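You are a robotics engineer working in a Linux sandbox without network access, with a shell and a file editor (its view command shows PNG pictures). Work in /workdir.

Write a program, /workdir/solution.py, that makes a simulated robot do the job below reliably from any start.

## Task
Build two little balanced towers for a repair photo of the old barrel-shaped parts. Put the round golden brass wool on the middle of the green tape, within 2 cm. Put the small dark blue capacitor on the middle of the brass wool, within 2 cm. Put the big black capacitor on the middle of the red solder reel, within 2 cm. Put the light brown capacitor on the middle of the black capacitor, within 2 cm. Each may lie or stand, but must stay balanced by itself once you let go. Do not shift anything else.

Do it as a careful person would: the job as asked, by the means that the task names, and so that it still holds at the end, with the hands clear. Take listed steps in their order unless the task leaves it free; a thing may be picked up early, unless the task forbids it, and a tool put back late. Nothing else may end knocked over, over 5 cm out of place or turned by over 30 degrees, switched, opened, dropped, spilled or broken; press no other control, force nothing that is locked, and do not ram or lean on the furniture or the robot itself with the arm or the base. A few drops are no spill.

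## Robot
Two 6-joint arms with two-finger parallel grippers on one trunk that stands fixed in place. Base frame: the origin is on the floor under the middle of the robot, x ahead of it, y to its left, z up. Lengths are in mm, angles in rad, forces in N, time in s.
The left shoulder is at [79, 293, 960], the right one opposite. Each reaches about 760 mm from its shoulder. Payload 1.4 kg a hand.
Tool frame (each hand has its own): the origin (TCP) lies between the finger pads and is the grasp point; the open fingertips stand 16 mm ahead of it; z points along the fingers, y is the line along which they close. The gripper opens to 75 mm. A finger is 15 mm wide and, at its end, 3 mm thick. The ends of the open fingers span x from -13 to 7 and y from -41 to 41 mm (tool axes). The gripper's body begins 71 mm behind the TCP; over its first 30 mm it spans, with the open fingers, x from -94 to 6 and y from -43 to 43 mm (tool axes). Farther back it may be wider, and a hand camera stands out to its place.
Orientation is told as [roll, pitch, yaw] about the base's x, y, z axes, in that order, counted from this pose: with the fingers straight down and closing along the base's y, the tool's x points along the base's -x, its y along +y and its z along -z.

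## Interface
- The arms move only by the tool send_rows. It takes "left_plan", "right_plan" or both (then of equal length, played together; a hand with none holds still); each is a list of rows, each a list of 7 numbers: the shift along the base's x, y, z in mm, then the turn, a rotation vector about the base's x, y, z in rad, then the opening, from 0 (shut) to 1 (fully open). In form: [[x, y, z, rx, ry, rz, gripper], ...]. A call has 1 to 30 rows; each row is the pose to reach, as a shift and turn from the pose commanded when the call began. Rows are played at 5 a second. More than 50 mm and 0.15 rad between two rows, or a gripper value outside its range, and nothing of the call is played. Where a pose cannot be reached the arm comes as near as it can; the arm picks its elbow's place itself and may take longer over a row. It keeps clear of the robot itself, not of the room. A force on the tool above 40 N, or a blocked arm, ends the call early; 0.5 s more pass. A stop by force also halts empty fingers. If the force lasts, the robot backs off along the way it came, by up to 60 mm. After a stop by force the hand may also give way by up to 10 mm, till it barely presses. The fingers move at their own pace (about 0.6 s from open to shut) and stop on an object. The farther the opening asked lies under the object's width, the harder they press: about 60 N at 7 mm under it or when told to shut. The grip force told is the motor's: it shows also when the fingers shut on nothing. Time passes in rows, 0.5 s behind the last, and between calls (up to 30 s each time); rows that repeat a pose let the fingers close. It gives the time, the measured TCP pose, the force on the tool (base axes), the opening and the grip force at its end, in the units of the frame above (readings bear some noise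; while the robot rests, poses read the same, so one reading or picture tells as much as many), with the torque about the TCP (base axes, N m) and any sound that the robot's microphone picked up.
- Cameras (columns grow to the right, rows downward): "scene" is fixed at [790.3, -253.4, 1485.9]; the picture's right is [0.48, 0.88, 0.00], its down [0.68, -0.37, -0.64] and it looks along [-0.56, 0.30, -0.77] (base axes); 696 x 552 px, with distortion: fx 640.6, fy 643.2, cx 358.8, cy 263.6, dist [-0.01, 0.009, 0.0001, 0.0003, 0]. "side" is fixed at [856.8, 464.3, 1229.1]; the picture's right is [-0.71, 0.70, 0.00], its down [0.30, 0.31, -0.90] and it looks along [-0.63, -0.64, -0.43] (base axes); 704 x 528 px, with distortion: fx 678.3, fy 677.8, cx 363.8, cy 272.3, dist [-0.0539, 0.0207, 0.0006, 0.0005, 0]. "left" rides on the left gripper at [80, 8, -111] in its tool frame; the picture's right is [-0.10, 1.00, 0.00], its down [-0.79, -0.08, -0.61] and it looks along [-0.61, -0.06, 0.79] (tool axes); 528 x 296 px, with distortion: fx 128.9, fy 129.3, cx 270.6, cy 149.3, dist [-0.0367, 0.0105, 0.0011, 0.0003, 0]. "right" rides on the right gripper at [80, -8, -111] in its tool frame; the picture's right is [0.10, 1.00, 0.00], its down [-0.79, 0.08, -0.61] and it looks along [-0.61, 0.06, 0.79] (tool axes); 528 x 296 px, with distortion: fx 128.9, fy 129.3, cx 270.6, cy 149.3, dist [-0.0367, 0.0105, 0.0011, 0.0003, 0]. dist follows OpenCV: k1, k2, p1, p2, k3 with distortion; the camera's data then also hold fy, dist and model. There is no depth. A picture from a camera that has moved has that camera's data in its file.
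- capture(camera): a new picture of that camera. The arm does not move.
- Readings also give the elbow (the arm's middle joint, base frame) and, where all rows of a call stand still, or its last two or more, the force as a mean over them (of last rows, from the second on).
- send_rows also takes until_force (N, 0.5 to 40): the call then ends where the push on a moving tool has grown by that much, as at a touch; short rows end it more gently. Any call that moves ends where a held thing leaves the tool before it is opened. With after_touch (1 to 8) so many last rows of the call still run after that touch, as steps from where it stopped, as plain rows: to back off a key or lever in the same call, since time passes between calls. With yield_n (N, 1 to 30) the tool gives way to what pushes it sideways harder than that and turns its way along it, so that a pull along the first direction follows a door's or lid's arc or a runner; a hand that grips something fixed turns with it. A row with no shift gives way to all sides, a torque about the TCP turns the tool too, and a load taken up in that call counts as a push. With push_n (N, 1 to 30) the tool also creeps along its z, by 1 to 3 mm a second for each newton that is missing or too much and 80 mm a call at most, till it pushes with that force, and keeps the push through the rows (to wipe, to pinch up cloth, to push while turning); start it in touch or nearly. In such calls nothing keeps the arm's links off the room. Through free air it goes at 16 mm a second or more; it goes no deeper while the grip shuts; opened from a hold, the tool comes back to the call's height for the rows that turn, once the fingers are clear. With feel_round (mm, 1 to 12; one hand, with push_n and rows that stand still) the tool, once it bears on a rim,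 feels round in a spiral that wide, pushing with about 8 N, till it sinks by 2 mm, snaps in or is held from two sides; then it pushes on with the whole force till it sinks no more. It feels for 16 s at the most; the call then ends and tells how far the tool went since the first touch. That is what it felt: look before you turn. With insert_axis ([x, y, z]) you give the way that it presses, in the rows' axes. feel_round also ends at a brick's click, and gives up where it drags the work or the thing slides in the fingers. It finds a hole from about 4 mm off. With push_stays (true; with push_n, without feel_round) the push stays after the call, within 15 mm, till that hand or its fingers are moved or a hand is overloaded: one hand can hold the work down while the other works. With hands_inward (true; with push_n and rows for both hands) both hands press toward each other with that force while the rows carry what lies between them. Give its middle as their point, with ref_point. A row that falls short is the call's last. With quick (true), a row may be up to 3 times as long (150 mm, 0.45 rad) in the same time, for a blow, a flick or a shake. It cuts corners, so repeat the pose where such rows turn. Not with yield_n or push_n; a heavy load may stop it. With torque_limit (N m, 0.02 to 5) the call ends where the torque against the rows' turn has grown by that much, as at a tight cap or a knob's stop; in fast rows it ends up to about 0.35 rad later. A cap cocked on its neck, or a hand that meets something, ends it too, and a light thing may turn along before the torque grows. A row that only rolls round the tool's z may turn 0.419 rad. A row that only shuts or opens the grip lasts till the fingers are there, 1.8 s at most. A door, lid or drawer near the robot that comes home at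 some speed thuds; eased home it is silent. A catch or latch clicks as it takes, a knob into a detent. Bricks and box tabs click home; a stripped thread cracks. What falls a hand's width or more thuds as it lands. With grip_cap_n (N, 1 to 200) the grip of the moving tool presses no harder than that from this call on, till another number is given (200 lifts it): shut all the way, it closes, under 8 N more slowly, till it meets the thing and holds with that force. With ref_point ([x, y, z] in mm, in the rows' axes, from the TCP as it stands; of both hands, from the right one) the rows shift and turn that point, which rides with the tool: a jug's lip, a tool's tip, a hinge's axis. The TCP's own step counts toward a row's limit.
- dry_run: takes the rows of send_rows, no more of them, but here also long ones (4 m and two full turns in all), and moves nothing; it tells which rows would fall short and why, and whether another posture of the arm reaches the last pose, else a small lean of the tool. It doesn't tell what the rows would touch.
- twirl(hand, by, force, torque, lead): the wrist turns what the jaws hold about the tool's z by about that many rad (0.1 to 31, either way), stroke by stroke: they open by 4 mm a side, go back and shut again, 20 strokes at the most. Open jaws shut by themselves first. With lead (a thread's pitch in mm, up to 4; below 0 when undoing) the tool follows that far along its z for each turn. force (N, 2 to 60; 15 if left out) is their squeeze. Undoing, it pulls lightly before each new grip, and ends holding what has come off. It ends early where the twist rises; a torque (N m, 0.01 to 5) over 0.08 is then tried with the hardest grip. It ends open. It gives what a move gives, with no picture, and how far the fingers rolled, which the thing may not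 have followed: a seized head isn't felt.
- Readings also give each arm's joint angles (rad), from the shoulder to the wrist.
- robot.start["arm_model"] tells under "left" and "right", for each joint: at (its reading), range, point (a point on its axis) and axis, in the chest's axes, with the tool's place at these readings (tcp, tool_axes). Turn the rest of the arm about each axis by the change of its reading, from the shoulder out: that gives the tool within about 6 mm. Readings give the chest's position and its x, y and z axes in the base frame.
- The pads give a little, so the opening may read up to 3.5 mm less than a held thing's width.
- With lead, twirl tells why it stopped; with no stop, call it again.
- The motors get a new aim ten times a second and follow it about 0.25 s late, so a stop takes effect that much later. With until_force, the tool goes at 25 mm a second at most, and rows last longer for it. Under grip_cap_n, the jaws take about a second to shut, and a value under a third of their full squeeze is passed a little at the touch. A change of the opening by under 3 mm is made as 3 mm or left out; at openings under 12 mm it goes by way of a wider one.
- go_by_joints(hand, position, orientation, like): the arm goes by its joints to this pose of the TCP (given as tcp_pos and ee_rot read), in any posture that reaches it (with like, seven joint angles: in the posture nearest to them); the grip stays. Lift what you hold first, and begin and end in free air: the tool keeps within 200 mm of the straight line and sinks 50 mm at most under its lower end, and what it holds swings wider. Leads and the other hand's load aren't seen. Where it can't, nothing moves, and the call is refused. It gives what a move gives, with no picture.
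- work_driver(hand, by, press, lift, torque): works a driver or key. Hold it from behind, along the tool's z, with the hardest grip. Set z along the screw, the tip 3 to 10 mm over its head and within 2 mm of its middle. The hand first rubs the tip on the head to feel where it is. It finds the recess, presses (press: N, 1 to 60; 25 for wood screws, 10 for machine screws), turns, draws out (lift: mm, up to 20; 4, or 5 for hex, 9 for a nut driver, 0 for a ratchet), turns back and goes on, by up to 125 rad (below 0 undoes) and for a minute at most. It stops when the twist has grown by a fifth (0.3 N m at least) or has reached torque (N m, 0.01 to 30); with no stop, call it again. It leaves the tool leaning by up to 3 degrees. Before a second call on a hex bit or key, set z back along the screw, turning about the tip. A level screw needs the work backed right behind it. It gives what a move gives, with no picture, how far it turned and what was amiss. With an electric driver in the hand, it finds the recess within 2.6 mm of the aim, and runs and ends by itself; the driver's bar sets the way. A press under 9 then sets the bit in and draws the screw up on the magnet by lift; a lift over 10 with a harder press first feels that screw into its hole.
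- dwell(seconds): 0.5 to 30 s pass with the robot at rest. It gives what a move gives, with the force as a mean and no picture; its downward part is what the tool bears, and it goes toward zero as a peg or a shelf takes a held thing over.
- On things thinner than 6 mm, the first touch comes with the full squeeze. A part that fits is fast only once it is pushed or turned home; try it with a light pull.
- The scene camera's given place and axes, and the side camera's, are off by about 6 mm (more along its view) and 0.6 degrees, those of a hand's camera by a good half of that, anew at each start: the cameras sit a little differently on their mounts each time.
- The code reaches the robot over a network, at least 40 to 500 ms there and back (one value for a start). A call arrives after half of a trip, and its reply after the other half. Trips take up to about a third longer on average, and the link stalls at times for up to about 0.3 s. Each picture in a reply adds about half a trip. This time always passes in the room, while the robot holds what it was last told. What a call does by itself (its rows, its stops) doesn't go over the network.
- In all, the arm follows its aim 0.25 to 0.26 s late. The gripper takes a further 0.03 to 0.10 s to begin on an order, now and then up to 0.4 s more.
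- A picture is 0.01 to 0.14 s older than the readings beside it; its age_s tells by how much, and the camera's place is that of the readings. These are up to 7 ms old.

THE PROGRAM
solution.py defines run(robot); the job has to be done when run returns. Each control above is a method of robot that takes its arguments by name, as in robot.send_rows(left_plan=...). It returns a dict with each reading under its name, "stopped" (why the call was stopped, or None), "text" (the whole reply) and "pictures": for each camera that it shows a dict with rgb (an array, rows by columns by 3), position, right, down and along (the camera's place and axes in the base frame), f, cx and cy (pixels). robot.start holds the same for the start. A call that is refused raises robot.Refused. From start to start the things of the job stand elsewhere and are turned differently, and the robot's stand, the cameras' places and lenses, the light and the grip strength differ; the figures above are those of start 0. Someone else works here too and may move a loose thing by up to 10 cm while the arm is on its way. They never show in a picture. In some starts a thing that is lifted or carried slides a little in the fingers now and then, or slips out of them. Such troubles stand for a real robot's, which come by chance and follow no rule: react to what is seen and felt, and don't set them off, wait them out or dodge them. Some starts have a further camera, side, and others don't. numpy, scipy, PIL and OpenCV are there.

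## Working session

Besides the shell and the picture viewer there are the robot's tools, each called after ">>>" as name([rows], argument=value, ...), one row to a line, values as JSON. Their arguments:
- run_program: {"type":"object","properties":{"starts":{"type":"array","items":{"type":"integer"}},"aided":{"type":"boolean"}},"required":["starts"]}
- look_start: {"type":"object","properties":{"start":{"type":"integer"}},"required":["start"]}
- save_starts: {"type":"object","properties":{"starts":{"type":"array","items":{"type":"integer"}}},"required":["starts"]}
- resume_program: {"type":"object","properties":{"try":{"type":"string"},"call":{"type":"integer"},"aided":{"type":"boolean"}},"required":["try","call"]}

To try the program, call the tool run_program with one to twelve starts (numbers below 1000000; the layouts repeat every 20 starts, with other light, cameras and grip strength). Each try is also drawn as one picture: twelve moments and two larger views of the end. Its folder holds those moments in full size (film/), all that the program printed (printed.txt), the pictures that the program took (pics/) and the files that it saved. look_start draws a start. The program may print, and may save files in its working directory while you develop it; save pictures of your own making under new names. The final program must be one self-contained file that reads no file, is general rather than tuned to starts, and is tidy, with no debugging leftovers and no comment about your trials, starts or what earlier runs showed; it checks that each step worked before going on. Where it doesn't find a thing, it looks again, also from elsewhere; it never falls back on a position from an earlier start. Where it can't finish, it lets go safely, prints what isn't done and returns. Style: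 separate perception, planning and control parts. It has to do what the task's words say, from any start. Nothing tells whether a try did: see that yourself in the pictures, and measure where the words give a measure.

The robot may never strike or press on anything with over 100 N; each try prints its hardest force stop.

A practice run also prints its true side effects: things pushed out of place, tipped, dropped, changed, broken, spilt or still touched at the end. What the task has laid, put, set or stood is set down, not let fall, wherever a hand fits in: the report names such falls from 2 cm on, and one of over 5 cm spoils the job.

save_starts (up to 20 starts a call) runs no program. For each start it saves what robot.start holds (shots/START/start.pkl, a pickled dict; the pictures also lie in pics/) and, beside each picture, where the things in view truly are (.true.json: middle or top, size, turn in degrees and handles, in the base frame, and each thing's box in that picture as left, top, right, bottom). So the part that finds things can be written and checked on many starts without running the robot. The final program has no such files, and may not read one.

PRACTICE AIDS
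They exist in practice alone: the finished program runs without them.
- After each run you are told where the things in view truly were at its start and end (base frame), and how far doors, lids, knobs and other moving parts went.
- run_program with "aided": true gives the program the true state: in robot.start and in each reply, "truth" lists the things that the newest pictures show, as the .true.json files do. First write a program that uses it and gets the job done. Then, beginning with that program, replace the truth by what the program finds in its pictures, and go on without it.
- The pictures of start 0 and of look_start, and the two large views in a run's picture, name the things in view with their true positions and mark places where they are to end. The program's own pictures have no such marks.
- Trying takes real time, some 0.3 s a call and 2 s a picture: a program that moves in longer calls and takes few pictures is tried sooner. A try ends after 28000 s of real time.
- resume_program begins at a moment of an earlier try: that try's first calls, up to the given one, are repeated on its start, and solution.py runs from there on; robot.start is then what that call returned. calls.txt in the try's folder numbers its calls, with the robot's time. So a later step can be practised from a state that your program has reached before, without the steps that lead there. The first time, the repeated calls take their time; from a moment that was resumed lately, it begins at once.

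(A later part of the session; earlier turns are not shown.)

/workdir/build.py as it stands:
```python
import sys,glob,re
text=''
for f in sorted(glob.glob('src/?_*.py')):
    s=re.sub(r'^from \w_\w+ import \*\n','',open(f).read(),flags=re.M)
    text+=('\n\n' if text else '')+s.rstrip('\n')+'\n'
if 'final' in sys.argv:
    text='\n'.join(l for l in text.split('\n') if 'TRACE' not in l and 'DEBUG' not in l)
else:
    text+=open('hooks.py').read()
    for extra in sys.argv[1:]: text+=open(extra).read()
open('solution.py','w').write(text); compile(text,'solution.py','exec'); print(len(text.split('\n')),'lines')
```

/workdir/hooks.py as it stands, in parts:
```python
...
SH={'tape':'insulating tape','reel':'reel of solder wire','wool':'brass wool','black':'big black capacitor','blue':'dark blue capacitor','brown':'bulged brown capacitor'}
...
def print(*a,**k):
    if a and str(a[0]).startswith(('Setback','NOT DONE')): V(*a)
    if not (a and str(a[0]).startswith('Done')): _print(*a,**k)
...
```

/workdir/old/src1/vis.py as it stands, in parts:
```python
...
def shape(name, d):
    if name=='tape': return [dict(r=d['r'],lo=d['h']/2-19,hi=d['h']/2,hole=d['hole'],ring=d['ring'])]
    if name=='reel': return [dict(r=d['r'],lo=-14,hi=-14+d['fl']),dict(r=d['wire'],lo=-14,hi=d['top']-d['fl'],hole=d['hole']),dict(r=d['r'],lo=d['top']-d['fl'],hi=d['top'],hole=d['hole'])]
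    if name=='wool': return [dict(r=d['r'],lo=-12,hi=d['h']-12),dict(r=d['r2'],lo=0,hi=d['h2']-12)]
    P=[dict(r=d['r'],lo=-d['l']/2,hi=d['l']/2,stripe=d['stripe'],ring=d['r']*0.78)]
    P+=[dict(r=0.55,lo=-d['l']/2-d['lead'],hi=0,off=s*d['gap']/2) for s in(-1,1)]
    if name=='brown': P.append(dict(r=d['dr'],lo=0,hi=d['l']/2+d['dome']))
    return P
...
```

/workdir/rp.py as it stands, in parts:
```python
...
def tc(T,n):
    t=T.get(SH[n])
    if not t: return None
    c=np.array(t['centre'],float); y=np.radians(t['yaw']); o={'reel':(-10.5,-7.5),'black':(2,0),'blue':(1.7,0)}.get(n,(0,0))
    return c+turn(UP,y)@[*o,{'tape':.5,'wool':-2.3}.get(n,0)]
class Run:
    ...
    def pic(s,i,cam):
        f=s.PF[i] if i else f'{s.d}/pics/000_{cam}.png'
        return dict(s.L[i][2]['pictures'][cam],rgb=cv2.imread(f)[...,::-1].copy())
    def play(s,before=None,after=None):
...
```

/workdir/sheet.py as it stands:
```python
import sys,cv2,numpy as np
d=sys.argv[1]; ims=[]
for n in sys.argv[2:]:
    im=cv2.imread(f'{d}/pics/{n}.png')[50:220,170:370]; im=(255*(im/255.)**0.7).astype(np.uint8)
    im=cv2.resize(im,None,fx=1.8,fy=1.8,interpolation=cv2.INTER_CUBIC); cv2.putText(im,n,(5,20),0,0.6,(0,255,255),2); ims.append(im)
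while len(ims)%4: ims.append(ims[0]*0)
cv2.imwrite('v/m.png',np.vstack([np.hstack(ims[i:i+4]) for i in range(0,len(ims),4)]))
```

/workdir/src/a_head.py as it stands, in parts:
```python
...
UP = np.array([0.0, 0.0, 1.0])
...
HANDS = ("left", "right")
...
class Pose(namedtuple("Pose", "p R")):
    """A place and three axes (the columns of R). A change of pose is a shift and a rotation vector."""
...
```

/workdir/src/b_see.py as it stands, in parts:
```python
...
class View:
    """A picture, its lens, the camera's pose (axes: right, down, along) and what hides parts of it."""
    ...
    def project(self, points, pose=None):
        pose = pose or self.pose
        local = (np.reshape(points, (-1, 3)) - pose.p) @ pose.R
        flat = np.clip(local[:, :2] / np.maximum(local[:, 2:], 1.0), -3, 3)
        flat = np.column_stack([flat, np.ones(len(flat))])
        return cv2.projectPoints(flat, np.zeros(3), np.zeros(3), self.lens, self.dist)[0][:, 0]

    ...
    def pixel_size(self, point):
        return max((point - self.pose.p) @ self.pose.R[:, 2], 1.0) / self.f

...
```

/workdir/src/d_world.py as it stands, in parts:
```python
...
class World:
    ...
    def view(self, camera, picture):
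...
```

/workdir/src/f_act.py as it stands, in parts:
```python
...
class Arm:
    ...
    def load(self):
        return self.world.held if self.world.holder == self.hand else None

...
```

>>> run_program(starts=[51,52,53,54,56,57], aided=true)

```text
start 51: the program ran to its end; ended at 589 s after 435 calls; force stops 0; side effects: none; picture: runs/031_start51/film.png
truly, at the start (base frame, mm): brass wool middle [471.0, -113.0, 794.0], turned -65.0 degrees; insulating tape middle [517.0, -27.0, 789.0], turned 86.0 degrees; dark blue capacitor middle [449.0, -35.0, 788.0], turned 128.0 degrees; big black capacitor middle [462.0, 232.0, 791.0], turned -52.0 degrees; reel of solder wire middle [547.0, 121.0, 794.0], turned -110.0 degrees; bulged brown capacitor middle [438.0, 149.0, 789.0], turned 82.0 degrees; pliers middle [647.0, 311.0, 788.0], turned -106.0 degrees; green penlight cell middle [640.0, 130.0, 787.0], turned -66.0 degrees; white penlight cell middle [648.0, 68.0, 787.0], turned -138.0 degrees; test socket switch middle [370.0, -700.0, 690.0], turned to 12.0 degrees (shut -12.0, open 12.0); spare cord plug middle [525.0, -704.0, 787.0], turned -90.0 degrees; brass spring middle [407.0, -802.0, 805.0], turned 118.0 degrees; rosin stick middle [436.0, -799.0, 808.0], turned -92.0 degrees
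truly, at the end (base frame, mm): brass wool middle [525.0, -21.0, 813.0], turned -54.0 degrees; insulating tape middle [518.0, -27.0, 789.0], turned 86.0 degrees; dark blue capacitor middle [520.0, -25.0, 836.0], turned -150.0 degrees; big black capacitor middle [462.0, 232.0, 791.0], turned -52.0 degrees; reel of solder wire middle [547.0, 121.0, 794.0], turned -110.0 degrees; bulged brown capacitor middle [438.0, 149.0, 789.0], turned 82.0 degrees; test socket switch middle [370.0, -700.0, 690.0], turned to 12.0 degrees (shut -12.0, open 12.0); dusting brush middle [637.0, 540.0, 788.0], turned -89.0 degrees; brass spring middle [407.0, -802.0, 805.0], turned 118.0 degrees; rosin stick middle [436.0, -799.0, 808.0], turned -92.0 degrees; pliers middle [647.0, 311.0, 788.0], turned -106.0 degrees
truly, parts that move: test socket switch turns from -12 (shut) to 12 (open) degrees: 12 at the start, 12 to 12 on the way, 12 at the end; soldering station switch turns from -12 (shut) to 12 (open) degrees: -12 at the start, -12 to -12 on the way, -12 at the end; flux remover spray trigger turns from 0 (shut) to 20 (open) degrees: -0 at the start, -0 to -0 on the way, -0 at the end
0 [ 0.4 -0.1 -1.1 -1.1 -1.2 -1.2]
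1 [-2.3 -2.2 -1.9 -0.9 -3.3 -1.2]
2 [-0.9 -1.7 -0.9 -1.3 -1.4 -0.8]

start 52: the program ran to its end; ended at 509 s after 358 calls; force stops 0; side effects: none; picture: runs/031_start52/film.png
truly, at the start (base frame, mm): brass wool middle [321.0, -59.0, 794.0], turned -89.0 degrees; insulating tape middle [501.0, -85.0, 789.0], turned -6.0 degrees; dark blue capacitor middle [362.0, 94.0, 788.0], turned 18.0 degrees; big black capacitor middle [342.0, 188.0, 791.0], turned 92.0 degrees; reel of solder wire middle [484.0, 37.0, 794.0], turned 101.0 degrees; bulged brown capacitor middle [382.0, 139.0, 789.0], turned 65.0 degrees; pliers middle [597.0, 261.0, 788.0], turned -106.0 degrees; green penlight cell middle [590.0, 80.0, 787.0], turned -66.0 degrees; white penlight cell middle [598.0, 18.0, 787.0], turned -138.0 degrees; flux brush middle [685.0, 250.0, 788.0], turned -77.0 degrees; cross screwdriver middle [675.0, 35.0, 795.0], turned -107.0 degrees; dusting brush middle [587.0, 490.0, 788.0], turned -89.0 degrees; green timing board middle [630.0, -160.0, 785.0], turned -90.0 degrees
truly, at the end (base frame, mm): brass wool middle [502.0, -86.0, 813.0], turned -100.0 degrees; insulating tape middle [502.0, -85.0, 789.0], turned -6.0 degrees; dark blue capacitor middle [505.0, -84.0, 836.0], turned 31.0 degrees; big black capacitor middle [342.0, 188.0, 791.0], turned 92.0 degrees; reel of solder wire middle [484.0, 37.0, 794.0], turned 101.0 degrees; bulged brown capacitor middle [382.0, 139.0, 789.0], turned 65.0 degrees; dusting brush middle [587.0, 490.0, 788.0], turned -89.0 degrees; cement resistor middle [600.0, -270.0, 784.0], turned -20.0 degrees; pliers middle [597.0, 261.0, 788.0], turned -106.0 degrees; sponge middle [560.0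, 690.0, 796.0]; spare cord plug middle [475.0, -754.0, 787.0], turned -90.0 degrees; soldering iron cord middle [663.0, -421.0, 786.0]
truly, parts that move: test socket switch turns from -12 (shut) to 12 (open) degrees: 12 at the start, 12 to 12 on the way, 12 at the end
0 [0.8 2.2 3.3 2.6 3.2 3. ]
1 [-1.  -0.2  0.3 -1.3 -1.1 -1.1]
2 [-0.5 -0.2 -1.   0.5 -0.8 -1.1]

start 53: the program ran to its end; ended at 686 s after 391 calls; force stops 0; side effects: none; picture: runs/031_start53/film.png
truly, at the start (base frame, mm): brass wool middle [389.0, -91.0, 794.0], turned 77.0 degrees; insulating tape middle [571.0, -207.0, 789.0], turned -125.0 degrees; dark blue capacitor middle [494.0, 83.0, 788.0], turned -155.0 degrees; big black capacitor middle [432.0, 93.0, 791.0], turned 20.0 degrees; reel of solder wire middle [575.0, 0.0, 794.0], turned -91.0 degrees; bulged brown capacitor middle [365.0, 23.0, 789.0], turned -87.0 degrees; pliers middle [647.0, 211.0, 788.0], turned -106.0 degrees; green penlight cell middle [640.0, 30.0, 787.0], turned -66.0 degrees; white penlight cell middle [648.0, -32.0, 787.0], turned -138.0 degrees; dusting brush middle [637.0, 440.0, 788.0], turned -89.0 degrees; flux brush middle [735.0, 200.0, 788.0], turned -77.0 degrees; green timing board middle [680.0, -210.0, 785.0], turned -90.0 degrees; cement resistor middle [650.0, -320.0, 784.0], turned -20.0 degrees
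truly, at the end (base frame, mm): brass wool middle [630.0, -200.0, 802.0], turned 89.0 degrees; insulating tape middle [572.0, -207.0, 789.0], turned -125.0 degrees; dark blue capacitor middle [543.0, -94.0, 788.0], turned -160.0 degrees; big black capacitor middle [432.0, 93.0, 791.0], turned 20.0 degrees; reel of solder wire middle [575.0, 0.0, 794.0], turned -91.0 degrees; bulged brown capacitor middle [365.0, 23.0, 789.0], turned -87.0 degrees; dusting brush middle [637.0, 440.0, 788.0], turned -89.0 degrees; sponge middle [610.0, 640.0, 796.0]; cement resistor middle [650.0, -320.0, 784.0], turned -20.0 degrees
truly, parts that move: soldering station switch turns from -12 (shut) to 12 (open) degrees: -12 at the start, -12 to -12 on the way, -12 at the end; flux remover spray trigger turns from 0 (shut) to 20 (open) degrees: -0 at the start, -0 to -0 on the way, -0 at the end; temperature dial turns from -120 (shut) to 120 (open) degrees: -120 at the start, -120 to -120 on the way, -120 at the end; desk fan speed dial turns from 0 (shut) to 120 (open) degrees: 0 at the start, 0 to 0 on the way, 0 at the end; desk fan vanes turns from 0 (shut) to 180 (open) degrees: 0 at the start, 0 to 0 on the way, 0 at the end; top drawer chest drawer slides from 0 (shut) to 315 (open) mm: 0 at the start, 0 to 0 on the way, 0 at the end
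0 [-0.5 -1.1  4.4  5.8  1.   5.6]
1 [-12.8 -13.1   0.5   1.1   0.1   1.3]
2 [-1.9 -1.5  1.1  1.3  0.3  0.1]
Setback: the dark blue capacitor does not come to rest in its place.
   let go blue  held [0.2 0.  9.9] call 363
   recover wool scene False
   recover wool side False
   recover wool scene False
   recover wool side False
   recover wool right False
   recover wool right False
   recover wool right False
   recover wool right False
   recover wool left False
   recover wool left False
   recover wool left False
   recover wool left False
NOT DONE: the brass wool on the middle of the green tape.
NOT DONE: the dark blue capacitor on the middle of the brass wool.

start 54: the program ran to its end; ended at 528 s after 396 calls; force stops 0; side effects: none; picture: runs/031_start54/film.png
truly, at the start (base frame, mm): brass wool middle [450.0, 81.0, 794.0], turned -10.0 degrees; insulating tape middle [506.0, -53.0, 789.0], turned -1.0 degrees; dark blue capacitor middle [413.0, 26.0, 788.0], turned 178.0 degrees; big black capacitor middle [372.0, 218.0, 791.0], turned -174.0 degrees; reel of solder wire middle [548.0, 88.0, 794.0], turned 80.0 degrees; bulged brown capacitor middle [378.0, 78.0, 789.0], turned -12.0 degrees; pliers middle [647.0, 311.0, 788.0], turned -106.0 degrees; green penlight cell middle [640.0, 130.0, 787.0], turned -66.0 degrees; cement resistor middle [650.0, -220.0, 784.0], turned -20.0 degrees; green timing board middle [680.0, -110.0, 785.0], turned -90.0 degrees; white penlight cell middle [648.0, 68.0, 787.0], turned -138.0 degrees
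truly, at the end (base frame, mm): brass wool middle [509.0, -51.0, 813.0], turned -19.0 degrees; insulating tape middle [507.0, -52.0, 789.0], turned -1.0 degrees; dark blue capacitor middle [507.0, -52.0, 836.0], turned -151.0 degrees; big black capacitor middle [372.0, 218.0, 791.0], turned -174.0 degrees; reel of solder wire middle [548.0, 88.0, 794.0], turned 80.0 degrees; bulged brown capacitor middle [378.0, 78.0, 789.0], turned -12.0 degrees; spare cord plug middle [525.0, -704.0, 787.0], turned -90.0 degrees; dusting brush middle [637.0, 540.0, 788.0], turned -89.0 degrees; brass spring middle [407.0, -802.0, 805.0], turned 118.0 degrees; rosin stick middle [436.0, -799.0, 808.0], turned -92.0 degrees; pliers middle [647.0, 311.0, 788.0], turned -106.0 degrees
truly, parts that move: test socket switch turns from -12 (shut) to 12 (open) degrees: 12 at the start, 12 to 12 on the way, 12 at the end; desk fan speed dial turns from 0 (shut) to 120 (open) degrees: 0 at the start, 0 to 0 on the way, 0 at the end; soldering station switch turns from -12 (shut) to 12 (open) degrees: -12 at the start, -12 to -12 on the way, -12 at the end; flux remover spray trigger turns from 0 (shut) to 20 (open) degrees: -0 at the start, -0 to -0 on the way, -0 at the end
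0 [2.2 0.1 1.4 2.3 1.5 0.8]
1 [-0.6 -1.  -0.8 -0.8 -0.8 -0.2]
2 [-1.  -0.9 -0.7 -1.   0.3 -1. ]

start 56: the program ran to its end; ended at 514 s after 353 calls; force stops 0; side effects: none; picture: runs/031_start56/film.png
truly, at the start (base frame, mm): brass wool middle [498.0, 4.0, 794.0], turned 55.0 degrees; insulating tape middle [491.0, -100.0, 789.0], turned 12.0 degrees; dark blue capacitor middle [333.0, 68.0, 788.0], turned -88.0 degrees; big black capacitor middle [348.0, 153.0, 791.0], turned 96.0 degrees; reel of solder wire middle [437.0, 210.0, 794.0], turned 85.0 degrees; bulged brown capacitor middle [466.0, 73.0, 789.0], turned -55.0 degrees; green penlight cell middle [590.0, 130.0, 787.0], turned -66.0 degrees; pliers middle [597.0, 311.0, 788.0], turned -106.0 degrees; cement resistor middle [600.0, -220.0, 784.0], turned -20.0 degrees; green timing board middle [630.0, -110.0, 785.0], turned -90.0 degrees; white penlight cell middle [598.0, 68.0, 787.0], turned -138.0 degrees; flux brush middle [685.0, 300.0, 788.0], turned -77.0 degrees; cross screwdriver middle [675.0, 85.0, 795.0], turned -107.0 degrees
truly, at the end (base frame, mm): brass wool middle [493.0, -101.0, 813.0], turned 45.0 degrees; insulating tape middle [492.0, -100.0, 789.0], turned 12.0 degrees; dark blue capacitor middle [494.0, -102.0, 836.0], turned -159.0 degrees; big black capacitor middle [348.0, 153.0, 791.0], turned 96.0 degrees; reel of solder wire middle [437.0, 210.0, 794.0], turned 85.0 degrees; bulged brown capacitor middle [466.0, 73.0, 789.0], turned -55.0 degrees; dusting brush middle [587.0, 540.0, 788.0], turned -89.0 degrees; pliers middle [597.0, 311.0, 788.0], turned -106.0 degrees; brass spring middle [357.0, -802.0, 805.0], turned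 118.0 degrees; rosin stick middle [386.0, -799.0, 808.0], turned -92.0 degrees; black parts tin middle [392.0, -801.0, 791.0], turned -90.0 degrees; soldering iron cord middle [663.0, -371.0, 786.0]
truly, parts that move: desk fan speed dial turns from 0 (shut) to 120 (open) degrees: 0 at the start, 0 to 0 on the way, 0 at the end; soldering station switch turns from -12 (shut) to 12 (open) degrees: -12 at the start, -12 to -12 on the way, -12 at the end; flux remover spray trigger turns from 0 (shut) to 20 (open) degrees: -0 at the start, -0 to -0 on the way, -0 at the end
0 [ 3.  -1.9 -0.4  0.5  0.9  2.4]
1 [-0.4 -0.4 -0.1 -0.7 -0.8  0.3]
2 [-0.1 -0.8 -0.7 -1.8 -0.9 -1.2]

start 57: the program ran to its end; ended at 1054 s after 460 calls; force stops 0; side effects: none; picture: runs/031_start57/film.png
truly, at the start (base frame, mm): brass wool middle [462.0, -71.0, 794.0], turned 147.0 degrees; insulating tape middle [606.0, -180.0, 789.0], turned -69.0 degrees; dark blue capacitor middle [418.0, -13.0, 788.0], turned -15.0 degrees; big black capacitor middle [432.0, 51.0, 791.0], turned -101.0 degrees; reel of solder wire middle [576.0, 65.0, 794.0], turned -25.0 degrees; bulged brown capacitor middle [433.0, 98.0, 789.0], turned -178.0 degrees; white penlight cell middle [698.0, -32.0, 787.0], turned -138.0 degrees
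truly, at the end (base frame, mm): brass wool middle [613.0, -180.0, 813.0], turned 127.0 degrees; insulating tape middle [606.0, -180.0, 789.0], turned -69.0 degrees; dark blue capacitor middle [527.0, -196.0, 788.0], turned -173.0 degrees; big black capacitor middle [432.0, 51.0, 791.0], turned -101.0 degrees; reel of solder wire middle [576.0, 65.0, 794.0], turned -25.0 degrees; bulged brown capacitor middle [433.0, 98.0, 789.0], turned -178.0 degrees
truly, parts that move: soldering station switch turns from -12 (shut) to 12 (open) degrees: -12 at the start, -12 to -12 on the way, -12 at the end; flux remover spray trigger turns from 0 (shut) to 20 (open) degrees: -0 at the start, -0 to -0 on the way, -0 at the end; temperature dial turns from -120 (shut) to 120 (open) degrees: -120 at the start, -120 to -120 on the way, -120 at the end; desk fan speed dial turns from 0 (shut) to 120 (open) degrees: 0 at the start, 0 to 0 on the way, 0 at the end; desk fan vanes turns from 0 (shut) to 180 (open) degrees: 0 at the start, 0 to 0 on the way, 0 at the end
0 [-0.   0.5  2.4  1.1 -0.2  2.9]
1 [-1.2  0.4 -1.4 -2.3 -3.2 -1.3]
2 [-1.4 -0.8 -1.  -2.1 -1.6 -1.6]
   recover blue scene True [ 538.1 -194.   783.7] None roll 45 true [ 531.4 -197.4  788. ]
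Setback: the dark blue capacitor does not lie as it did.
   recover blue scene True [ 537.6 -193.8  783.8] None roll 45 true [ 531.4 -197.4  788. ]
Setback: the dark blue capacitor does not lie as it did.
   recover blue scene True [ 535.7 -207.9  787.8] None roll -10 true [ 531.4 -197.4  788. ]
Setback: the fingers missed the dark blue capacitor.
   recover blue scene True [ 530.  -193.1  783.1] None roll 45 true [ 525.3 -196.2  788. ]
Setback: the dark blue capacitor does not lie as it did.
   recover blue scene False
   recover blue side False
   recover blue scene False
   recover blue side False
   recover blue right False
   recover blue right False
   recover blue right False
   recover blue right False
   recover blue left True [ 616.  -187.2  830.7] wool roll 45 true [ 525.3 -196.2  788. ]
```

```bash
cd /workdir; python3 build.py final; awk '/let go blue/{p=1} p' runs/031_start57/verb.txt | grep -vE "asked|^#[0-9]+ [lr] " | cut -c1-200 | head -150
```

```text
1646 lines
   let go blue est [-1.6  0.5 -3.4] true [-83.5  -2.1 -47.7] tilt 135 held [ 2.3  0.  14.8] call 403
#404 capture right
      wool  sc 0.60 sur  0.7 nz 25.9 [ -0.1   0.1 -14. ] [-6.1 -5.1] sd [0.2 0.3 1.9]
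      reel  sc 0.56 sur  2.4 nz 18.8 [ 1.4 -0.2 -2.6] [ 4.1 -1.7] sd [0.1 0.1 1.2]
      tape  sc 0.59 sur 34.6 nz 20.3 [ 4.8  1.  39.4] [11.9 -5.2] sd [0.5 0.5 3. ]
      blue  sc 0.26 sur  5.8 nz 26.2 [ -1.9   4.4 -20.5] [ 4.3  0.9 -0.9] sd [ 0.9  1.2 12. ]
      blue  sc 0.25 sur  5.0 nz 26.1 [-3.   7.1 -6.1] [ 9.9 -8.9 -2.9] sd [ 1.1  1.3 12.5]
      blue  sc 0.03 sur  9.1 nz 26.1 [ -1.9   3.3 -38.7] [-2.3  1.3 -0.6] sd [ 0.6  1.1 12.6]
      blue  sc 0.18 sur 10.0 nz 23.3 [-1.8  8.7 15.3] [  3.6 -18.  -15.1] sd [0.7 0.9 8.9]
      blue  sc 0.18 sur  3.9 nz 27.9 [-2.   5.8 -0.5] [  6.8   3.7 -28.5] sd [ 1.2  1.9 19.8]
   laid blue est [-1.7  0.3  0. ] true [-83.4  -2.5 -47.7] tilt 135 roll 0 known False
#406 capture scene
      black sc 0.88 sur  0.4 nz 15.1 [0.1 0.2 8.4] [ 1.8  0.  -0.4] sd [0.2 0.1 5.5]
      reel  sc 0.66 sur  0.1 nz 24.7 [ 0.  -0.   4.1] [0.4 1.1] sd [0.1 0.1 3.1]
      brown sc 0.63 sur  0.6 nz 17.7 [ 0.1 -0.2 -5. ] [-0.8  0.8  3.1] sd [0.2 0.2 4.9]
      wool  sc 0.79 sur  7.8 nz 38.3 [ 8.3 -0.4  5.7] [-4.6 -0.6] sd [0.2 0.2 0.9]
      tape  sc 0.86 sur  0.8 nz 26.0 [ 0.1 -0.2  1.3] [ 0.7 -2. ] sd [0.1 0.1 0.8]
      blue  sc 0.00 sur  3.3 nz 40.4 [ 4.8  3.1 29.7] [ 3.1  1.  -5.6] sd [ 0.8  0.7 27.5]
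      blue  sc -0.00 sur  3.8 nz 41.1 [  2.8   9.  -26.9] [ 7.9 -2.4 -1.9] sd [ 0.9  0.8 30.7]
      blue  sc 0.00 sur  1.0 nz 40.3 [5.2 2.1 9.8] [1.1 1.8 4.5] sd [ 0.7  0.6 23.8]
      blue  sc 0.00 sur  0.8 nz 40.0 [5.1 2.1 1.5] [ 1.1  0.6 -1.6] sd [ 0.9  0.8 36.9]
      blue  sc -0.00 sur  3.1 nz 42.2 [ 2.6  8.3 -2.3] [ 3.8 -0.7 -3.6] sd [ 0.6  0.5 26.6]
      quality blue None 0.39 [0.74, -0.04, 0.19, -1.12, 0.0, 3.48]
      quality blue None 0.33 [0.73, -0.25, -0.09, 1.23, 0.0, 3.75]
      quality blue None 0.67 [0.71, 0.16, -0.12, 0.27, 0.0, 2.69]
      quality blue tape 0.00 [0.0, 0.21, 0.0, 0.0, 0.0, 0.97]
      quality blue tape 0.00 [0.0, 0.48, 0.0, 0.0, 0.0, 0.92]
      quality blue reel 0.13 [0.26, 0.15, 0.0, 0.0, 0.0, 1.34]
      quality blue tape 0.04 [0.05, 0.13, 0.0, 0.0, 0.0, 1.68]
      quality blue None 0.25 [0.52, 1.18, 0.01, -0.15, 0.0, 2.52]
      quality blue reel -0.00 [-0.0, 0.21, 0.0, 0.0, 0.0, 0.91]
      quality blue reel 0.00 [0.0, 0.23, 0.0, 0.0, 0.0, 0.91]
      quality blue tape 0.00 [0.0, 0.2, 0.0, 0.0, 0.0, 0.73]
      quality blue wool 0.01 [0.02, -0.14, 0.0, 0.0, 0.0, 0.96]
      quality blue reel 0.00 [0.0, 0.52, 0.0, 0.0, 0.0, 1.02]
      quality blue None 0.25 [0.51, 1.16, -0.02, -0.26, 0.0, 3.28]
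      quality blue None 0.38 [0.73, -0.12, -0.1, 1.13, 0.0, 3.01]
      quality blue wool -0.00 [-0.0, 0.28, 0.0, 0.0, 0.0, 1.18]
      quality blue None 0.22 [0.69, -0.4, 0.14, -1.07, 0.0, 1.58]
      quality blue wool -0.00 [-0.0, 0.25, 0.0, 0.0, 0.0, 1.08]
      quality blue None 0.67 [0.7, 0.18, -0.11, 0.21, 0.0, 2.67]
      quality blue None 0.37 [0.72, -0.24, -0.09, 1.14, 0.0, 3.11]
      quality blue wool 0.00 [0.01, 1.14, 0.0, 0.0, 0.0, 1.09]
      quality blue None 0.14 [0.57, -0.08, 0.13, -1.01, 0.0, 1.09]
      quality blue None 0.50 [0.65, 0.5, -0.09, 0.1, 0.0, 2.29]
      quality blue None 0.15 [0.69, -0.0, 0.45, -1.41, 0.0, 1.66]
      quality blue None 0.13 [0.42, -0.31, 0.12, -0.87, 0.0, 1.26]
      quality blue None 0.59 [0.69, 0.42, -0.12, 0.26, 0.0, 2.56]
      quality blue None -0.00 [-0.0, -0.16, 0.12, -0.91, 0.0, 1.27]
      quality blue None -0.00 [-0.0, -0.2, 0.06, -0.95, 0.0, 1.39]
   search blue [(0.67, '[ 537.8 -194.1  783.7]', None, ''), (0.67, '[ 537.  -194.3  783.7]', None, ''), (0.59, '[ 539.2 -193.7  783.7]', None, ''), (0.5, '[ 541.3 -193.1  783.7]', None, '')]
      blue  sc 0.77 sur  0.2 nz 25.1 [ 0.4 -0.1  6.5] [-0.6 -3.5  0.3] sd [ 0.6  0.3 10. ]
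      quality blue None 0.68 [0.71, 0.08, -0.12, 0.26, 0.0, 2.63]
   recover blue scene True [ 538.1 -194.   783.7] None roll 45 true [ 531.4 -197.4  788. ]
   seen ['black', 'blue', 'brown', 'reel', 'tape', 'wool'] 
SURVEY {'tape': '[ 7.1 -1.2 -4.2]', 'reel': '[ 7.4 -1.8 -4.4]', 'wool': '[ 6.1 -1.7 -4. ]', 'brown': '[ 7.8 -0.3 -3.9]', 'black': '[ 6.7 -2.3 -4.6]', 'blue': '[ 6.7  3.5 -4.3]'} bench 775.7
PLAN blue wool ('right', 'cost 0.6 lean 30 head 13', 'wool') call 407
#408 capture right
      tape  sc 0.88 sur  1.7 nz 12.4 [ 1.2 -6.4 -9.1] [-1.4 -0.3] sd [0.3 0.3 2.5]
      black sc 0.62 sur  0.8 nz 13.5 [2.4 0.6 3.3] [1.2 4.2 1.6] sd [0.2 0.2 3.8]
      brown sc 0.60 sur  1.6 nz 11.7 [-0.6 -1.3  1. ] [-1.  -1.2 -1.5] sd [0.1 0.2 2.4]
      reel  sc 0.55 sur  6.5 nz 15.1 [1.3 0.8 4.2] [ 6.2 -3.9] sd [0.2 0.2 2.8]
      wool  sc 0.62 sur  0.6 nz 14.5 [ 0.9 -0.4  3.6] [0.6 7.1] sd [0.3 0.3 2.2]
      blue  sc 0.00 sur  8.8 nz  7.0 [-4.7 -0.3 31.8] [-4.6 -4.8 15.8] sd [ 0.7  0.6 11.9]
      blue  sc 0.45 sur  6.7 nz  8.2 [-10.8   1.8  -2.3] [-15.   18.4 -14.1] sd [ 1.   1.1 21.4]
      blue  sc 0.00 sur  1.0 nz  6.8 [-0.  -2.5 -3. ] [ 9.7 -1.8 -2.8] sd [ 0.8  0.9 13.1]
      blue  sc 0.09 sur  4.6 nz  6.3 [-3.  -0.7 20.8] [-3.  -4.4 18.7] sd [ 0.6  0.6 11.7]
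      blue  sc 0.23 sur  0.8 nz  5.9 [-1.8 -1.5 -5.5] [ 4.   5.3 -4.9] sd [0.5 0.5 8. ]
      blue  sc 0.26 sur  0.2 nz  6.0 [-1.2 -0.8 -2. ] [-3.6 -2.4  2.5] sd [0.5 0.5 8.7]
      blue  sc 0.28 sur  1.3 nz  6.3 [-1.9 -1.4 -0.6] [-0.2  4.6  9.6] sd [0.5 0.5 9.1]
      blue  sc 0.29 sur  3.0 nz  6.3 [-1.5 -1.1 -3.4] [ -5.3  -1.8 -19.7] sd [0.5 0.5 8.2]
      blue  sc 0.11 sur  1.1 nz  6.3 [-2.2 -0.6 10.1] [-3.   5.  -5.8] sd [0.6 0.5 9.3]
      blue  sc -0.00 sur  4.0 nz  6.1 [-3.9 -0.6 10.5] [ -0.4   0.3 -23.1] sd [0.3 0.3 6.7]
      blue  sc 0.21 sur  0.6 nz  5.9 [-3.4 -0.6  0.8] [ 1.7 -2.  -7.2] sd [0.4 0.3 6.7]
      blue  sc -0.00 sur  2.0 nz  6.3 [ 2.4 -2.7 -9.6] [  2.7  -2.9 -20.3] sd [ 0.7  0.7 10.5]
      blue  sc 0.25 sur  3.8 nz  5.9 [-3.6 -0.5  9.9] [  0.9  -0.7 -18. ] sd [0.3 0.3 6.2]
      blue  sc 0.09 sur  3.2 nz  6.0 [-3.6 -0.6  2.8] [ -2.2   0.2 -19.8] sd [0.4 0.3 6.4]
      blue  sc 0.26 sur  1.7 nz  5.8 [-3.5 -0.6  8. ] [  1.8   0.7 -14.4] sd [0.4 0.3 4.9]
      blue  sc 0.30 sur  2.9 nz  5.9 [-3.6 -0.7 -0.5] [ -2.2   0.6 -20.4] sd [0.4 0.3 6.9]
      blue  sc 0.22 sur  0.4 nz  5.9 [-3.4 -0.6 -0.1] [ 0.2  2.7 -3.2] sd [0.4 0.3 5.9]
Setback: the dark blue capacitor does not lie as it did.
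#410 capture scene
      black sc 0.88 sur  0.5 nz 15.5 [-0.   0.3  3.2] [ 1.4 -0.1 -0.8] sd [0.2 0.1 5.6]
      wool  sc 0.77 sur  0.3 nz 38.3 [ 0.5 -0.1  3.6] [-4.3 -0.5] sd [0.2 0.2 0.9]
      tape  sc 0.86 sur  1.1 nz 25.9 [ 0.1 -0.2  2.4] [ 0.9 -2.2] sd [0.1 0.1 0.9]
      reel  sc 0.66 sur  0.1 nz 24.6 [0.  0.  3.8] [0.4 1.2] sd [0.1 0.1 3. ]
      brown sc 0.63 sur  1.1 nz 18.2 [-0.2 -0.3  1.3] [-2.6 -0.6  3.9] sd [0.2 0.2 4.2]
      quality blue tape 0.00 [0.0, 0.22, 0.0, 0.0, 0.0, 0.92]
      quality blue tape 0.00 [0.0, 0.33, 0.0, 0.0, 0.0, 0.88]
      quality blue tape 0.03 [0.06, 0.14, 0.0, 0.0, 0.0, 1.47]
      quality blue reel 0.13 [0.23, 0.2, 0.0, 0.0, 0.0, 1.47]
      quality blue None 0.33 [0.52, 0.94, 0.01, -0.17, 0.0, 2.71]
      quality blue reel 0.00 [0.0, 0.23, 0.0, 0.0, 0.0, 0.91]
      quality blue None 0.41 [0.75, -0.13, 0.19, -1.07, 0.0, 3.51]
      quality blue tape 0.00 [0.0, 0.19, 0.0, 0.0, 0.0, 0.83]
      quality blue reel -0.00 [-0.0, 0.21, 0.0, 0.0, 0.0, 0.87]
      quality blue wool -0.00 [-0.0, 0.78, 0.0, 0.0, 0.0, 0.88]
      quality blue reel -0.00 [-0.0, 0.11, 0.0, 0.0, 0.0, 1.0]
      quality blue wool -0.00 [-0.0, 0.27, 0.0, 0.0, 0.0, 1.19]
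      quality blue None 0.34 [0.73, -0.17, -0.09, 1.22, 0.0, 3.88]
      quality blue None 0.24 [0.5, 1.21, 0.01, -0.22, 0.0, 3.14]
      quality blue None 0.12 [0.42, -0.52, 0.12, -0.88, 0.0, 1.27]
      quality blue None 0.67 [0.71, 0.15, -0.12, 0.28, 0.0, 2.64]
      quality blue wool 0.00 [0.0, 0.14, 0.0, 0.0, 0.0, 1.02]
      quality blue wool 0.00 [0.01, -0.32, 0.0, 0.0, 0.0, 0.89]
      quality blue None 0.12 [0.64, -0.16, 0.07, -1.07, 0.0, 0.85]
      quality blue None 0.05 [0.38, 1.3, 0.06, -0.8, 0.0, 1.18]
      quality blue None 0.00 [0.0, -0.02, 0.11, -1.28, 0.0, 0.6]
      quality blue None 0.00 [0.0, -0.14, 0.05, -0.97, 0.0, 1.26]
      quality blue None -0.00 [-0.0, 0.37, 0.12, -0.9, 0.0, 1.32]
      quality blue None -0.00 [-0.0, -0.14, 0.11, -0.9, 0.0, 1.14]
      quality blue None 0.01 [0.02, 0.0, 0.1, -0.79, 0.0, 1.73]
      quality blue None 0.02 [0.03, -0.03, 0.1, -0.88, 0.0, 2.87]
      quality blue None 0.26 [0.72, -0.34, 0.18, -1.06, 0.0, 1.77]
      quality blue None 0.37 [0.73, -0.19, -0.09, 1.16, 0.0, 3.4]
   search blue [(0.47, '[ 537.3 -194.   783.8]', None, ''), (0.24, '[ 543.7 -207.   788.1]', None, 'END'), (0.21, '[ 536.3 -187.2  783.8]', None, ''), (0.17, '[ 539.6 -200.4  783.8]', None, '')]
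      blue  sc 0.77 sur  0.4 nz 25.0 [ 0.4 -0.1 12.6] [-0.6 -4.8  0.5] sd [ 0.6  0.3 10.6]
      quality blue None 0.67 [0.71, 0.14, -0.09, 0.27, 0.0, 2.61]
   recover blue scene True [ 537.6 -193.8  783.8] None roll 45 true [ 531.4 -197.4  788. ]
   seen ['black', 'blue', 'brown', 'reel', 'tape', 'wool'] 
SURVEY {'tape': '[ 6.5 -1.1 -4.1]', 'reel': '[ 6.6 -1.1 -4.4]', 'wool': '[ 5.7 -1.3 -4. ]', 'brown': '[ 6.9  0.  -3.8]', 'black': '[ 5.9 -2.  -4.4]', 'blue': '[ 6.2  3.6 -4.2]'} bench 775.8
PLAN blue wool ('right', 'cost 2.1 lean 30 head 13', 'wool') call 411
#412 capture right
      tape  sc 0.89 sur  0.8 nz 11.5 [ 2.5 -6.2  0.1] [0.  0.3] sd [0.3 0.3 2.4]
      black sc 0.70 sur  0.6 nz 13.4 [ 2.9 -1.2 -1.3] [1.2 3.1 1.9] sd [0.2 0.2 3.3]
      brown sc 0.61 sur  0.9 nz 11.7 [-0.7 -0.8  2.3] [-0.8 -1.3 -1.4] sd [0.1 0.1 1.8]
      reel  sc 0.60 sur  3.3 nz 14.6 [0.6 1.1 0.7] [ 4.8 -4.1] sd [0.2 0.2 2.6]
      wool  sc 0.64 sur  0.3 nz 12.6 [ 0.6 -0.6  4.7] [-2.   2.9] sd [0.2 0.3 1.6]
      blue  sc 0.08 sur  9.9 nz  6.2 [-6.1  0.7 35.4] [-5.7 -3.9 10.4] sd [ 0.5  0.5 10.9]
      blue  sc 0.09 sur  8.7 nz  6.3 [-6.4  0.8 37.2] [-5.7 -2.7 17. ] sd [ 0.6  0.5 10.9]
      blue  sc -0.00 sur  3.3 nz  6.0 [ -1.8  -1.6 -16.1] [  8.2  -0.  -12.4] sd [ 0.7  0.8 10.9]
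      blue  sc 0.30 sur  3.4 nz  6.0 [-5.1  0.  22.6] [-5.7 -2.1 -8.4] sd [ 0.7  0.5 12. ]
      blue  sc 0.11 sur  1.4 nz  5.4 [-2.8  0.1 10.8] [ 4.9  1.4 -5.9] sd [0.5 0.5 9.3]
      blue  sc 0.22 sur  2.0 nz  5.4 [-3.3  0.4 18.9] [-6.4 -3.3  4.4] sd [ 0.5  0.5 11. ]
      blue  sc 0.28 sur  5.2 nz  5.8 [-4.1  0.4 30.9] [8.6 3.3 6.1] sd [ 0.6  0.5 11.5]
      blue  sc 0.14 sur  4.8 nz  5.8 [-3.6  0.7 27.1] [-5.9  3.9  9.6] sd [0.6 0.5 9.6]
      blue  sc 0.12 sur  4.0 nz  6.0 [-3.4  0.4 22.8] [-1.5  8.2 10.8] sd [ 0.6  0.5 10.2]
      blue  sc 0.03 sur  3.8 nz  5.2 [-4.9 -0.2  7.1] [  2.1  -0.8 -16.1] sd [0.3 0.3 5.4]
      blue  sc 0.24 sur  3.3 nz  5.2 [-4.9 -0.1  7.4] [ 1.2  0.1 15.2] sd [0.3 0.3 5.4]
      blue  sc -0.00 sur  5.4 nz  5.4 [ -0.5  -1.4 -35.1] [ 9.  -0.5  0.8] sd [ 0.6  0.8 11.4]
      blue  sc 0.25 sur  3.4 nz  4.9 [-5.   0.1  6.1] [ 1.2  1.4 17.1] sd [0.3 0.3 4.9]
      blue  sc 0.09 sur  1.4 nz  5.6 [-1.9 -0.2  2.9] [ 9.9 -7.7  6.9] sd [0.6 0.6 9.1]
      blue  sc 0.23 sur  1.3 nz  5.1 [-4.8 -0.   5.7] [0.3 1.  8. ] sd [0.3 0.3 5.1]
      blue  sc 0.27 sur  1.5 nz  5.2 [-4.8 -0.1  4.5] [-1.6  0.4 10. ] sd [0.3 0.3 5.4]
      blue  sc 0.25 sur  3.4 nz  4.9 [-5.   0.1  6.1] [-1.4  1.2 17.1] sd [0.3 0.3 4.9]
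Setback: the dark blue capacitor does not lie as it did.
#414 capture scene
      black sc 0.88 sur  0.5 nz 15.5 [-0.1  0.3  1.3] [ 1.2 -0.2 -1.1] sd [0.2 0.1 5.8]
      wool  sc 0.78 sur  0.2 nz 38.5 [0.3 0.  3.3] [-4.2 -0.6] sd [0.2 0.2 0.9]
      tape  sc 0.86 sur  0.6 nz 25.8 [ 0.  -0.1  3.3] [ 0.6 -1.8] sd [0.1 0.1 0.9]
```

```bash
cd /workdir; cat > t_show.py <<'E'
# crops round a thing's true place: python3 t_show.py RUN name call...
from rp import *
r=Run(sys.argv[1]); n=sys.argv[2]; ims=[]
for i in map(int,sys.argv[3:]):
    cam=r.L[i][1]['camera']; v=View(cam,r.pic(i,cam)); c=v.project(tc(r.T[i],n))[0].round().astype(int); h=50 if cam in HANDS else 35
    im=cv2.copyMakeBorder(v.rgb,200,200,200,200,0)[c[1]+200-h:c[1]+200+h,c[0]+200-h:c[0]+200+h]
    im=cv2.resize((255*(im/255.)**.7).astype(np.uint8),(350,350),interpolation=cv2.INTER_CUBIC); cv2.putText(im,'%d %s'%(i,cam),(5,20),0,0.6,(255,255,0),2); ims.append(im)
    t=r.T[i][SH[n]]; print(i,t['centre'],t['yaw'],t['tilt'])
while len(ims)%4: ims.append(ims[0]*0)
cv2.imwrite('v/m.png',np.vstack([np.hstack(ims[i:i+4]) for i in range(0,len(ims),4)])[...,::-1])
E
grep capture runs/031_start57/verb.txt | awk -F'[# ]' '$2>400' | tr '\n' ' '; python3 t_show.py runs/031_start57 blue 404 406 408 412 416 418 421 432 2>&1 | tail
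```

```text
#401 capture right #404 capture right #406 capture scene #408 capture right #410 capture scene #412 capture right #414 capture scene #417 capture right #420 capture right #424 capture right #438 capture scene #440 capture right #442 capture scene #443 capture side #446 capture scene #447 capture side #450 capture right #452 capture right #454 capture right #456 capture right #459 capture left 404 [533.0, -197.0, 788.0] -166.0 135
406 [533.0, -197.0, 788.0] -166.0 135
408 [533.0, -197.0, 788.0] -166.0 135
412 [533.0, -197.0, 788.0] -166.0 135
Traceback (most recent call last):
  File "/workdir/t_show.py", line 5, in <module>
    cam=r.L[i][1]['camera']; v=View(cam,r.pic(i,cam)); c=v.project(tc(r.T[i],n))[0].round().astype(int); h=50 if cam in HANDS else 35
        ~~~~~~~~~^^^^^^^^^^
KeyError: 'camera'
```

```bash
cd /workdir; python3 t_show.py runs/031_start57 blue 404 406 408 412 417 420 424 440 2>&1 | tail; cp v/m.png v/a.png; python3 sheet.py runs/026_start215 093_right 099_right 104_right 111_right; python3 - <<'E'
import cv2,numpy as np
a,b=cv2.imread('/workdir/v/a.png'),cv2.imread('/workdir/v/m.png'); b=cv2.resize(b,(a.shape[1],b.shape[0]*a.shape[1]//b.shape[1])); cv2.imwrite('/workdir/v/m.png',np.vstack([a,b]))
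E
```

```text
404 [533.0, -197.0, 788.0] -166.0 135
406 [533.0, -197.0, 788.0] -166.0 135
408 [533.0, -197.0, 788.0] -166.0 135
412 [533.0, -197.0, 788.0] -166.0 135
417 [533.0, -197.0, 788.0] -166.0 135
420 [533.0, -197.0, 788.0] -166.0 135
424 [533.0, -197.0, 788.0] -166.0 135
440 [527.0, -196.0, 788.0] -173.0 135
```

View /workdir/v/m.png

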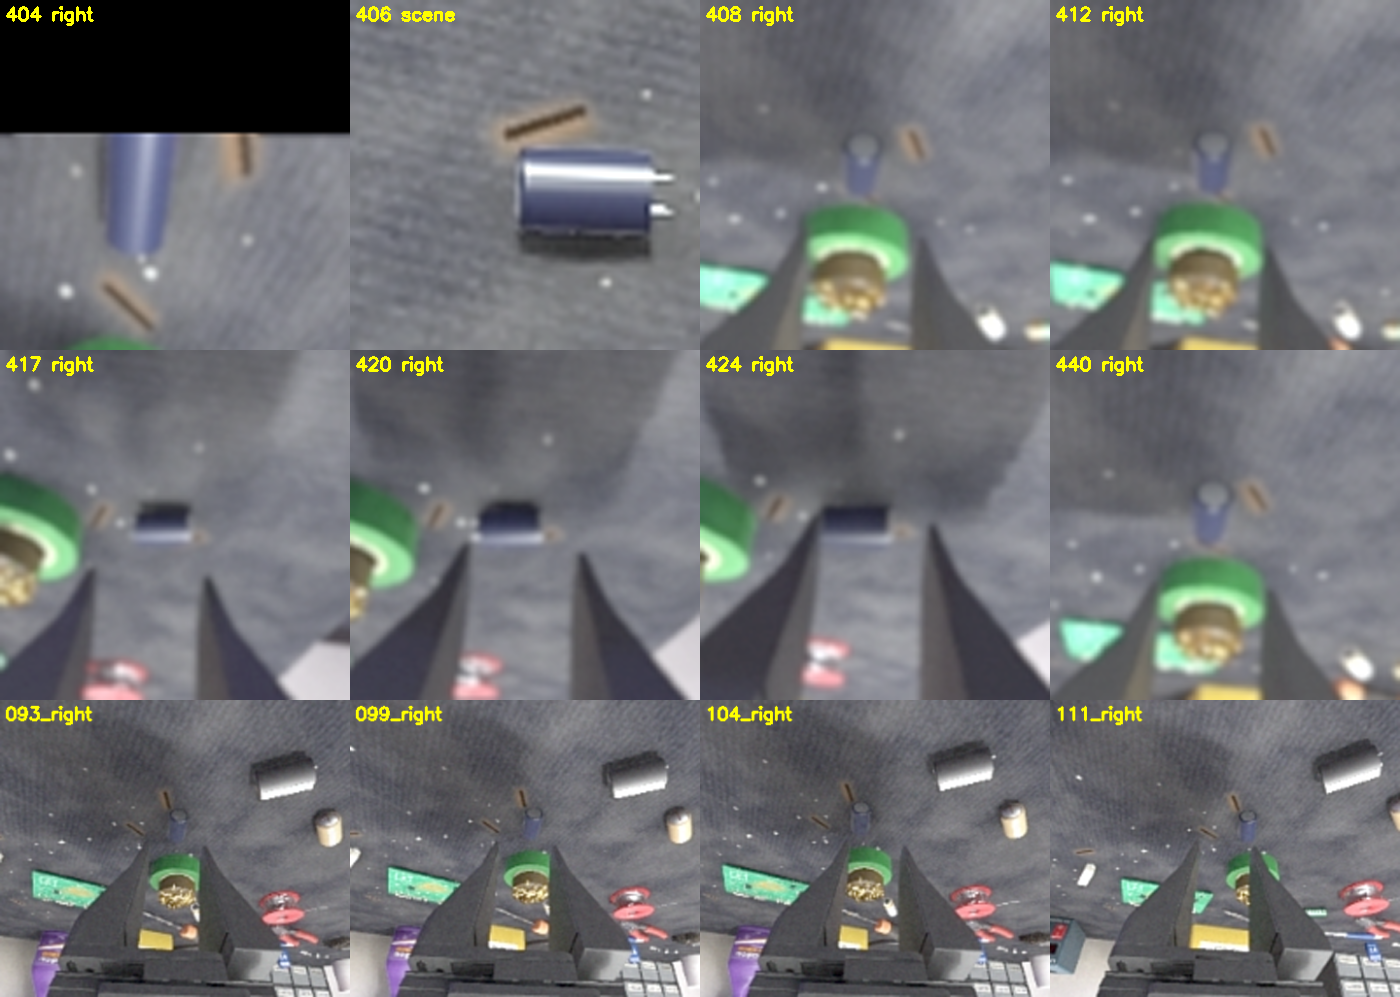

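```bash
cd /workdir; cp -r src old/src_ctx6; export OMP_NUM_THREADS=1 OPENBLAS_NUM_THREADS=1; cat > t_at.py <<'E'
# cache the world before given calls: python3 t_at.py RUN call...
from rp import *
import os
r=Run(sys.argv[1]); todo=set(map(int,sys.argv[2:])); os.makedirs('at',exist_ok=True)
def before(s,w,v,e):
    if e[0]=='view' and e[2] in todo:
        w.mounts={h:Pose(*p) for h,p in e[3].items()}
        pickle.dump(w,open('at/%s_%d.pkl'%(os.path.basename(r.d),e[2]),'wb')); todo.remove(e[2])
        if not todo: raise StopIteration
try: r.play(before)
except StopIteration: pass
E
time python3 t_at.py runs/031_start57 406 408 412 417 440 459; ls at; awk '/#459/{p=1} p' runs/031_start57/verb.txt | grep -E "search|recover|quality blue wool|blue  sc" | cut -c1-220
```

```text
031_start57_406.pkl
031_start57_408.pkl
031_start57_412.pkl
031_start57_417.pkl
031_start57_440.pkl
031_start57_459.pkl
      quality blue wool 0.00 [0.85, -3.23, 0.0, 0.0, 0.0, 2.68]
      quality blue wool 0.68 [0.81, 0.23, 0.0, 0.0, 0.0, 2.21]
      quality blue wool 0.01 [0.83, -3.19, 0.0, 0.0, 0.0, 2.78]
      quality blue wool 0.65 [0.8, 0.35, 0.0, 0.0, 0.0, 2.24]
   search blue [(0.68, '[ 614.6 -186.1  830.7]', 'wool', ''), (0.65, '[ 615.4 -186.8  830.7]', 'wool', ''), (0.17, '[ 592.6 -156.7  801.7]', 'tape', ''), (0.04, '[ 582.3 -192.4  801.7]', 'tape', '')]
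      blue  sc 0.84 sur  1.6 nz 16.6 [ 0.6  0.8 12. ] [0.6 8.4 5.1] sd [ 0.7  0.5 16. ]
      quality blue wool 0.54 [0.79, 0.63, 0.0, 0.0, 0.0, 2.19]
   recover blue left True [ 616.  -187.2  830.7] wool roll 45 true [ 525.3 -196.2  788. ]
real	5m5.119s
user	5m4.838s
sys	0m0.208s
```

```bash
cd /workdir; cat > t_v.py <<'E'
from rp import *
d,i=sys.argv[1],int(sys.argv[2]); r=Run('runs/'+d); w=pickle.load(open(f'at/{d}_{i}.pkl','rb')); cam=r.L[i][1]['camera']; v=w.view(cam,r.pic(i,cam))
c=v.project(w.poses['wool'].p+25*UP)[0].round().astype(int); h=40
im=cv2.copyMakeBorder(v.rgb,200,200,200,200,0)[c[1]+200-h:c[1]+200+h,c[0]+200-h:c[0]+200+h]
a=cv2.resize((255*(im/255.)**.7).astype(np.uint8),(444,444),interpolation=cv2.INTER_CUBIC)
b=cv2.resize((255*(v.rgb/255.)**.7).astype(np.uint8),None,fx=1.5,fy=1.5)
cv2.imwrite('v/m.png',np.hstack([a,b])[...,::-1]); print(v.pixel_size(w.poses['wool'].p))
E
python3 t_v.py 031_start57 459
```

```text
2.8184310260979966
```

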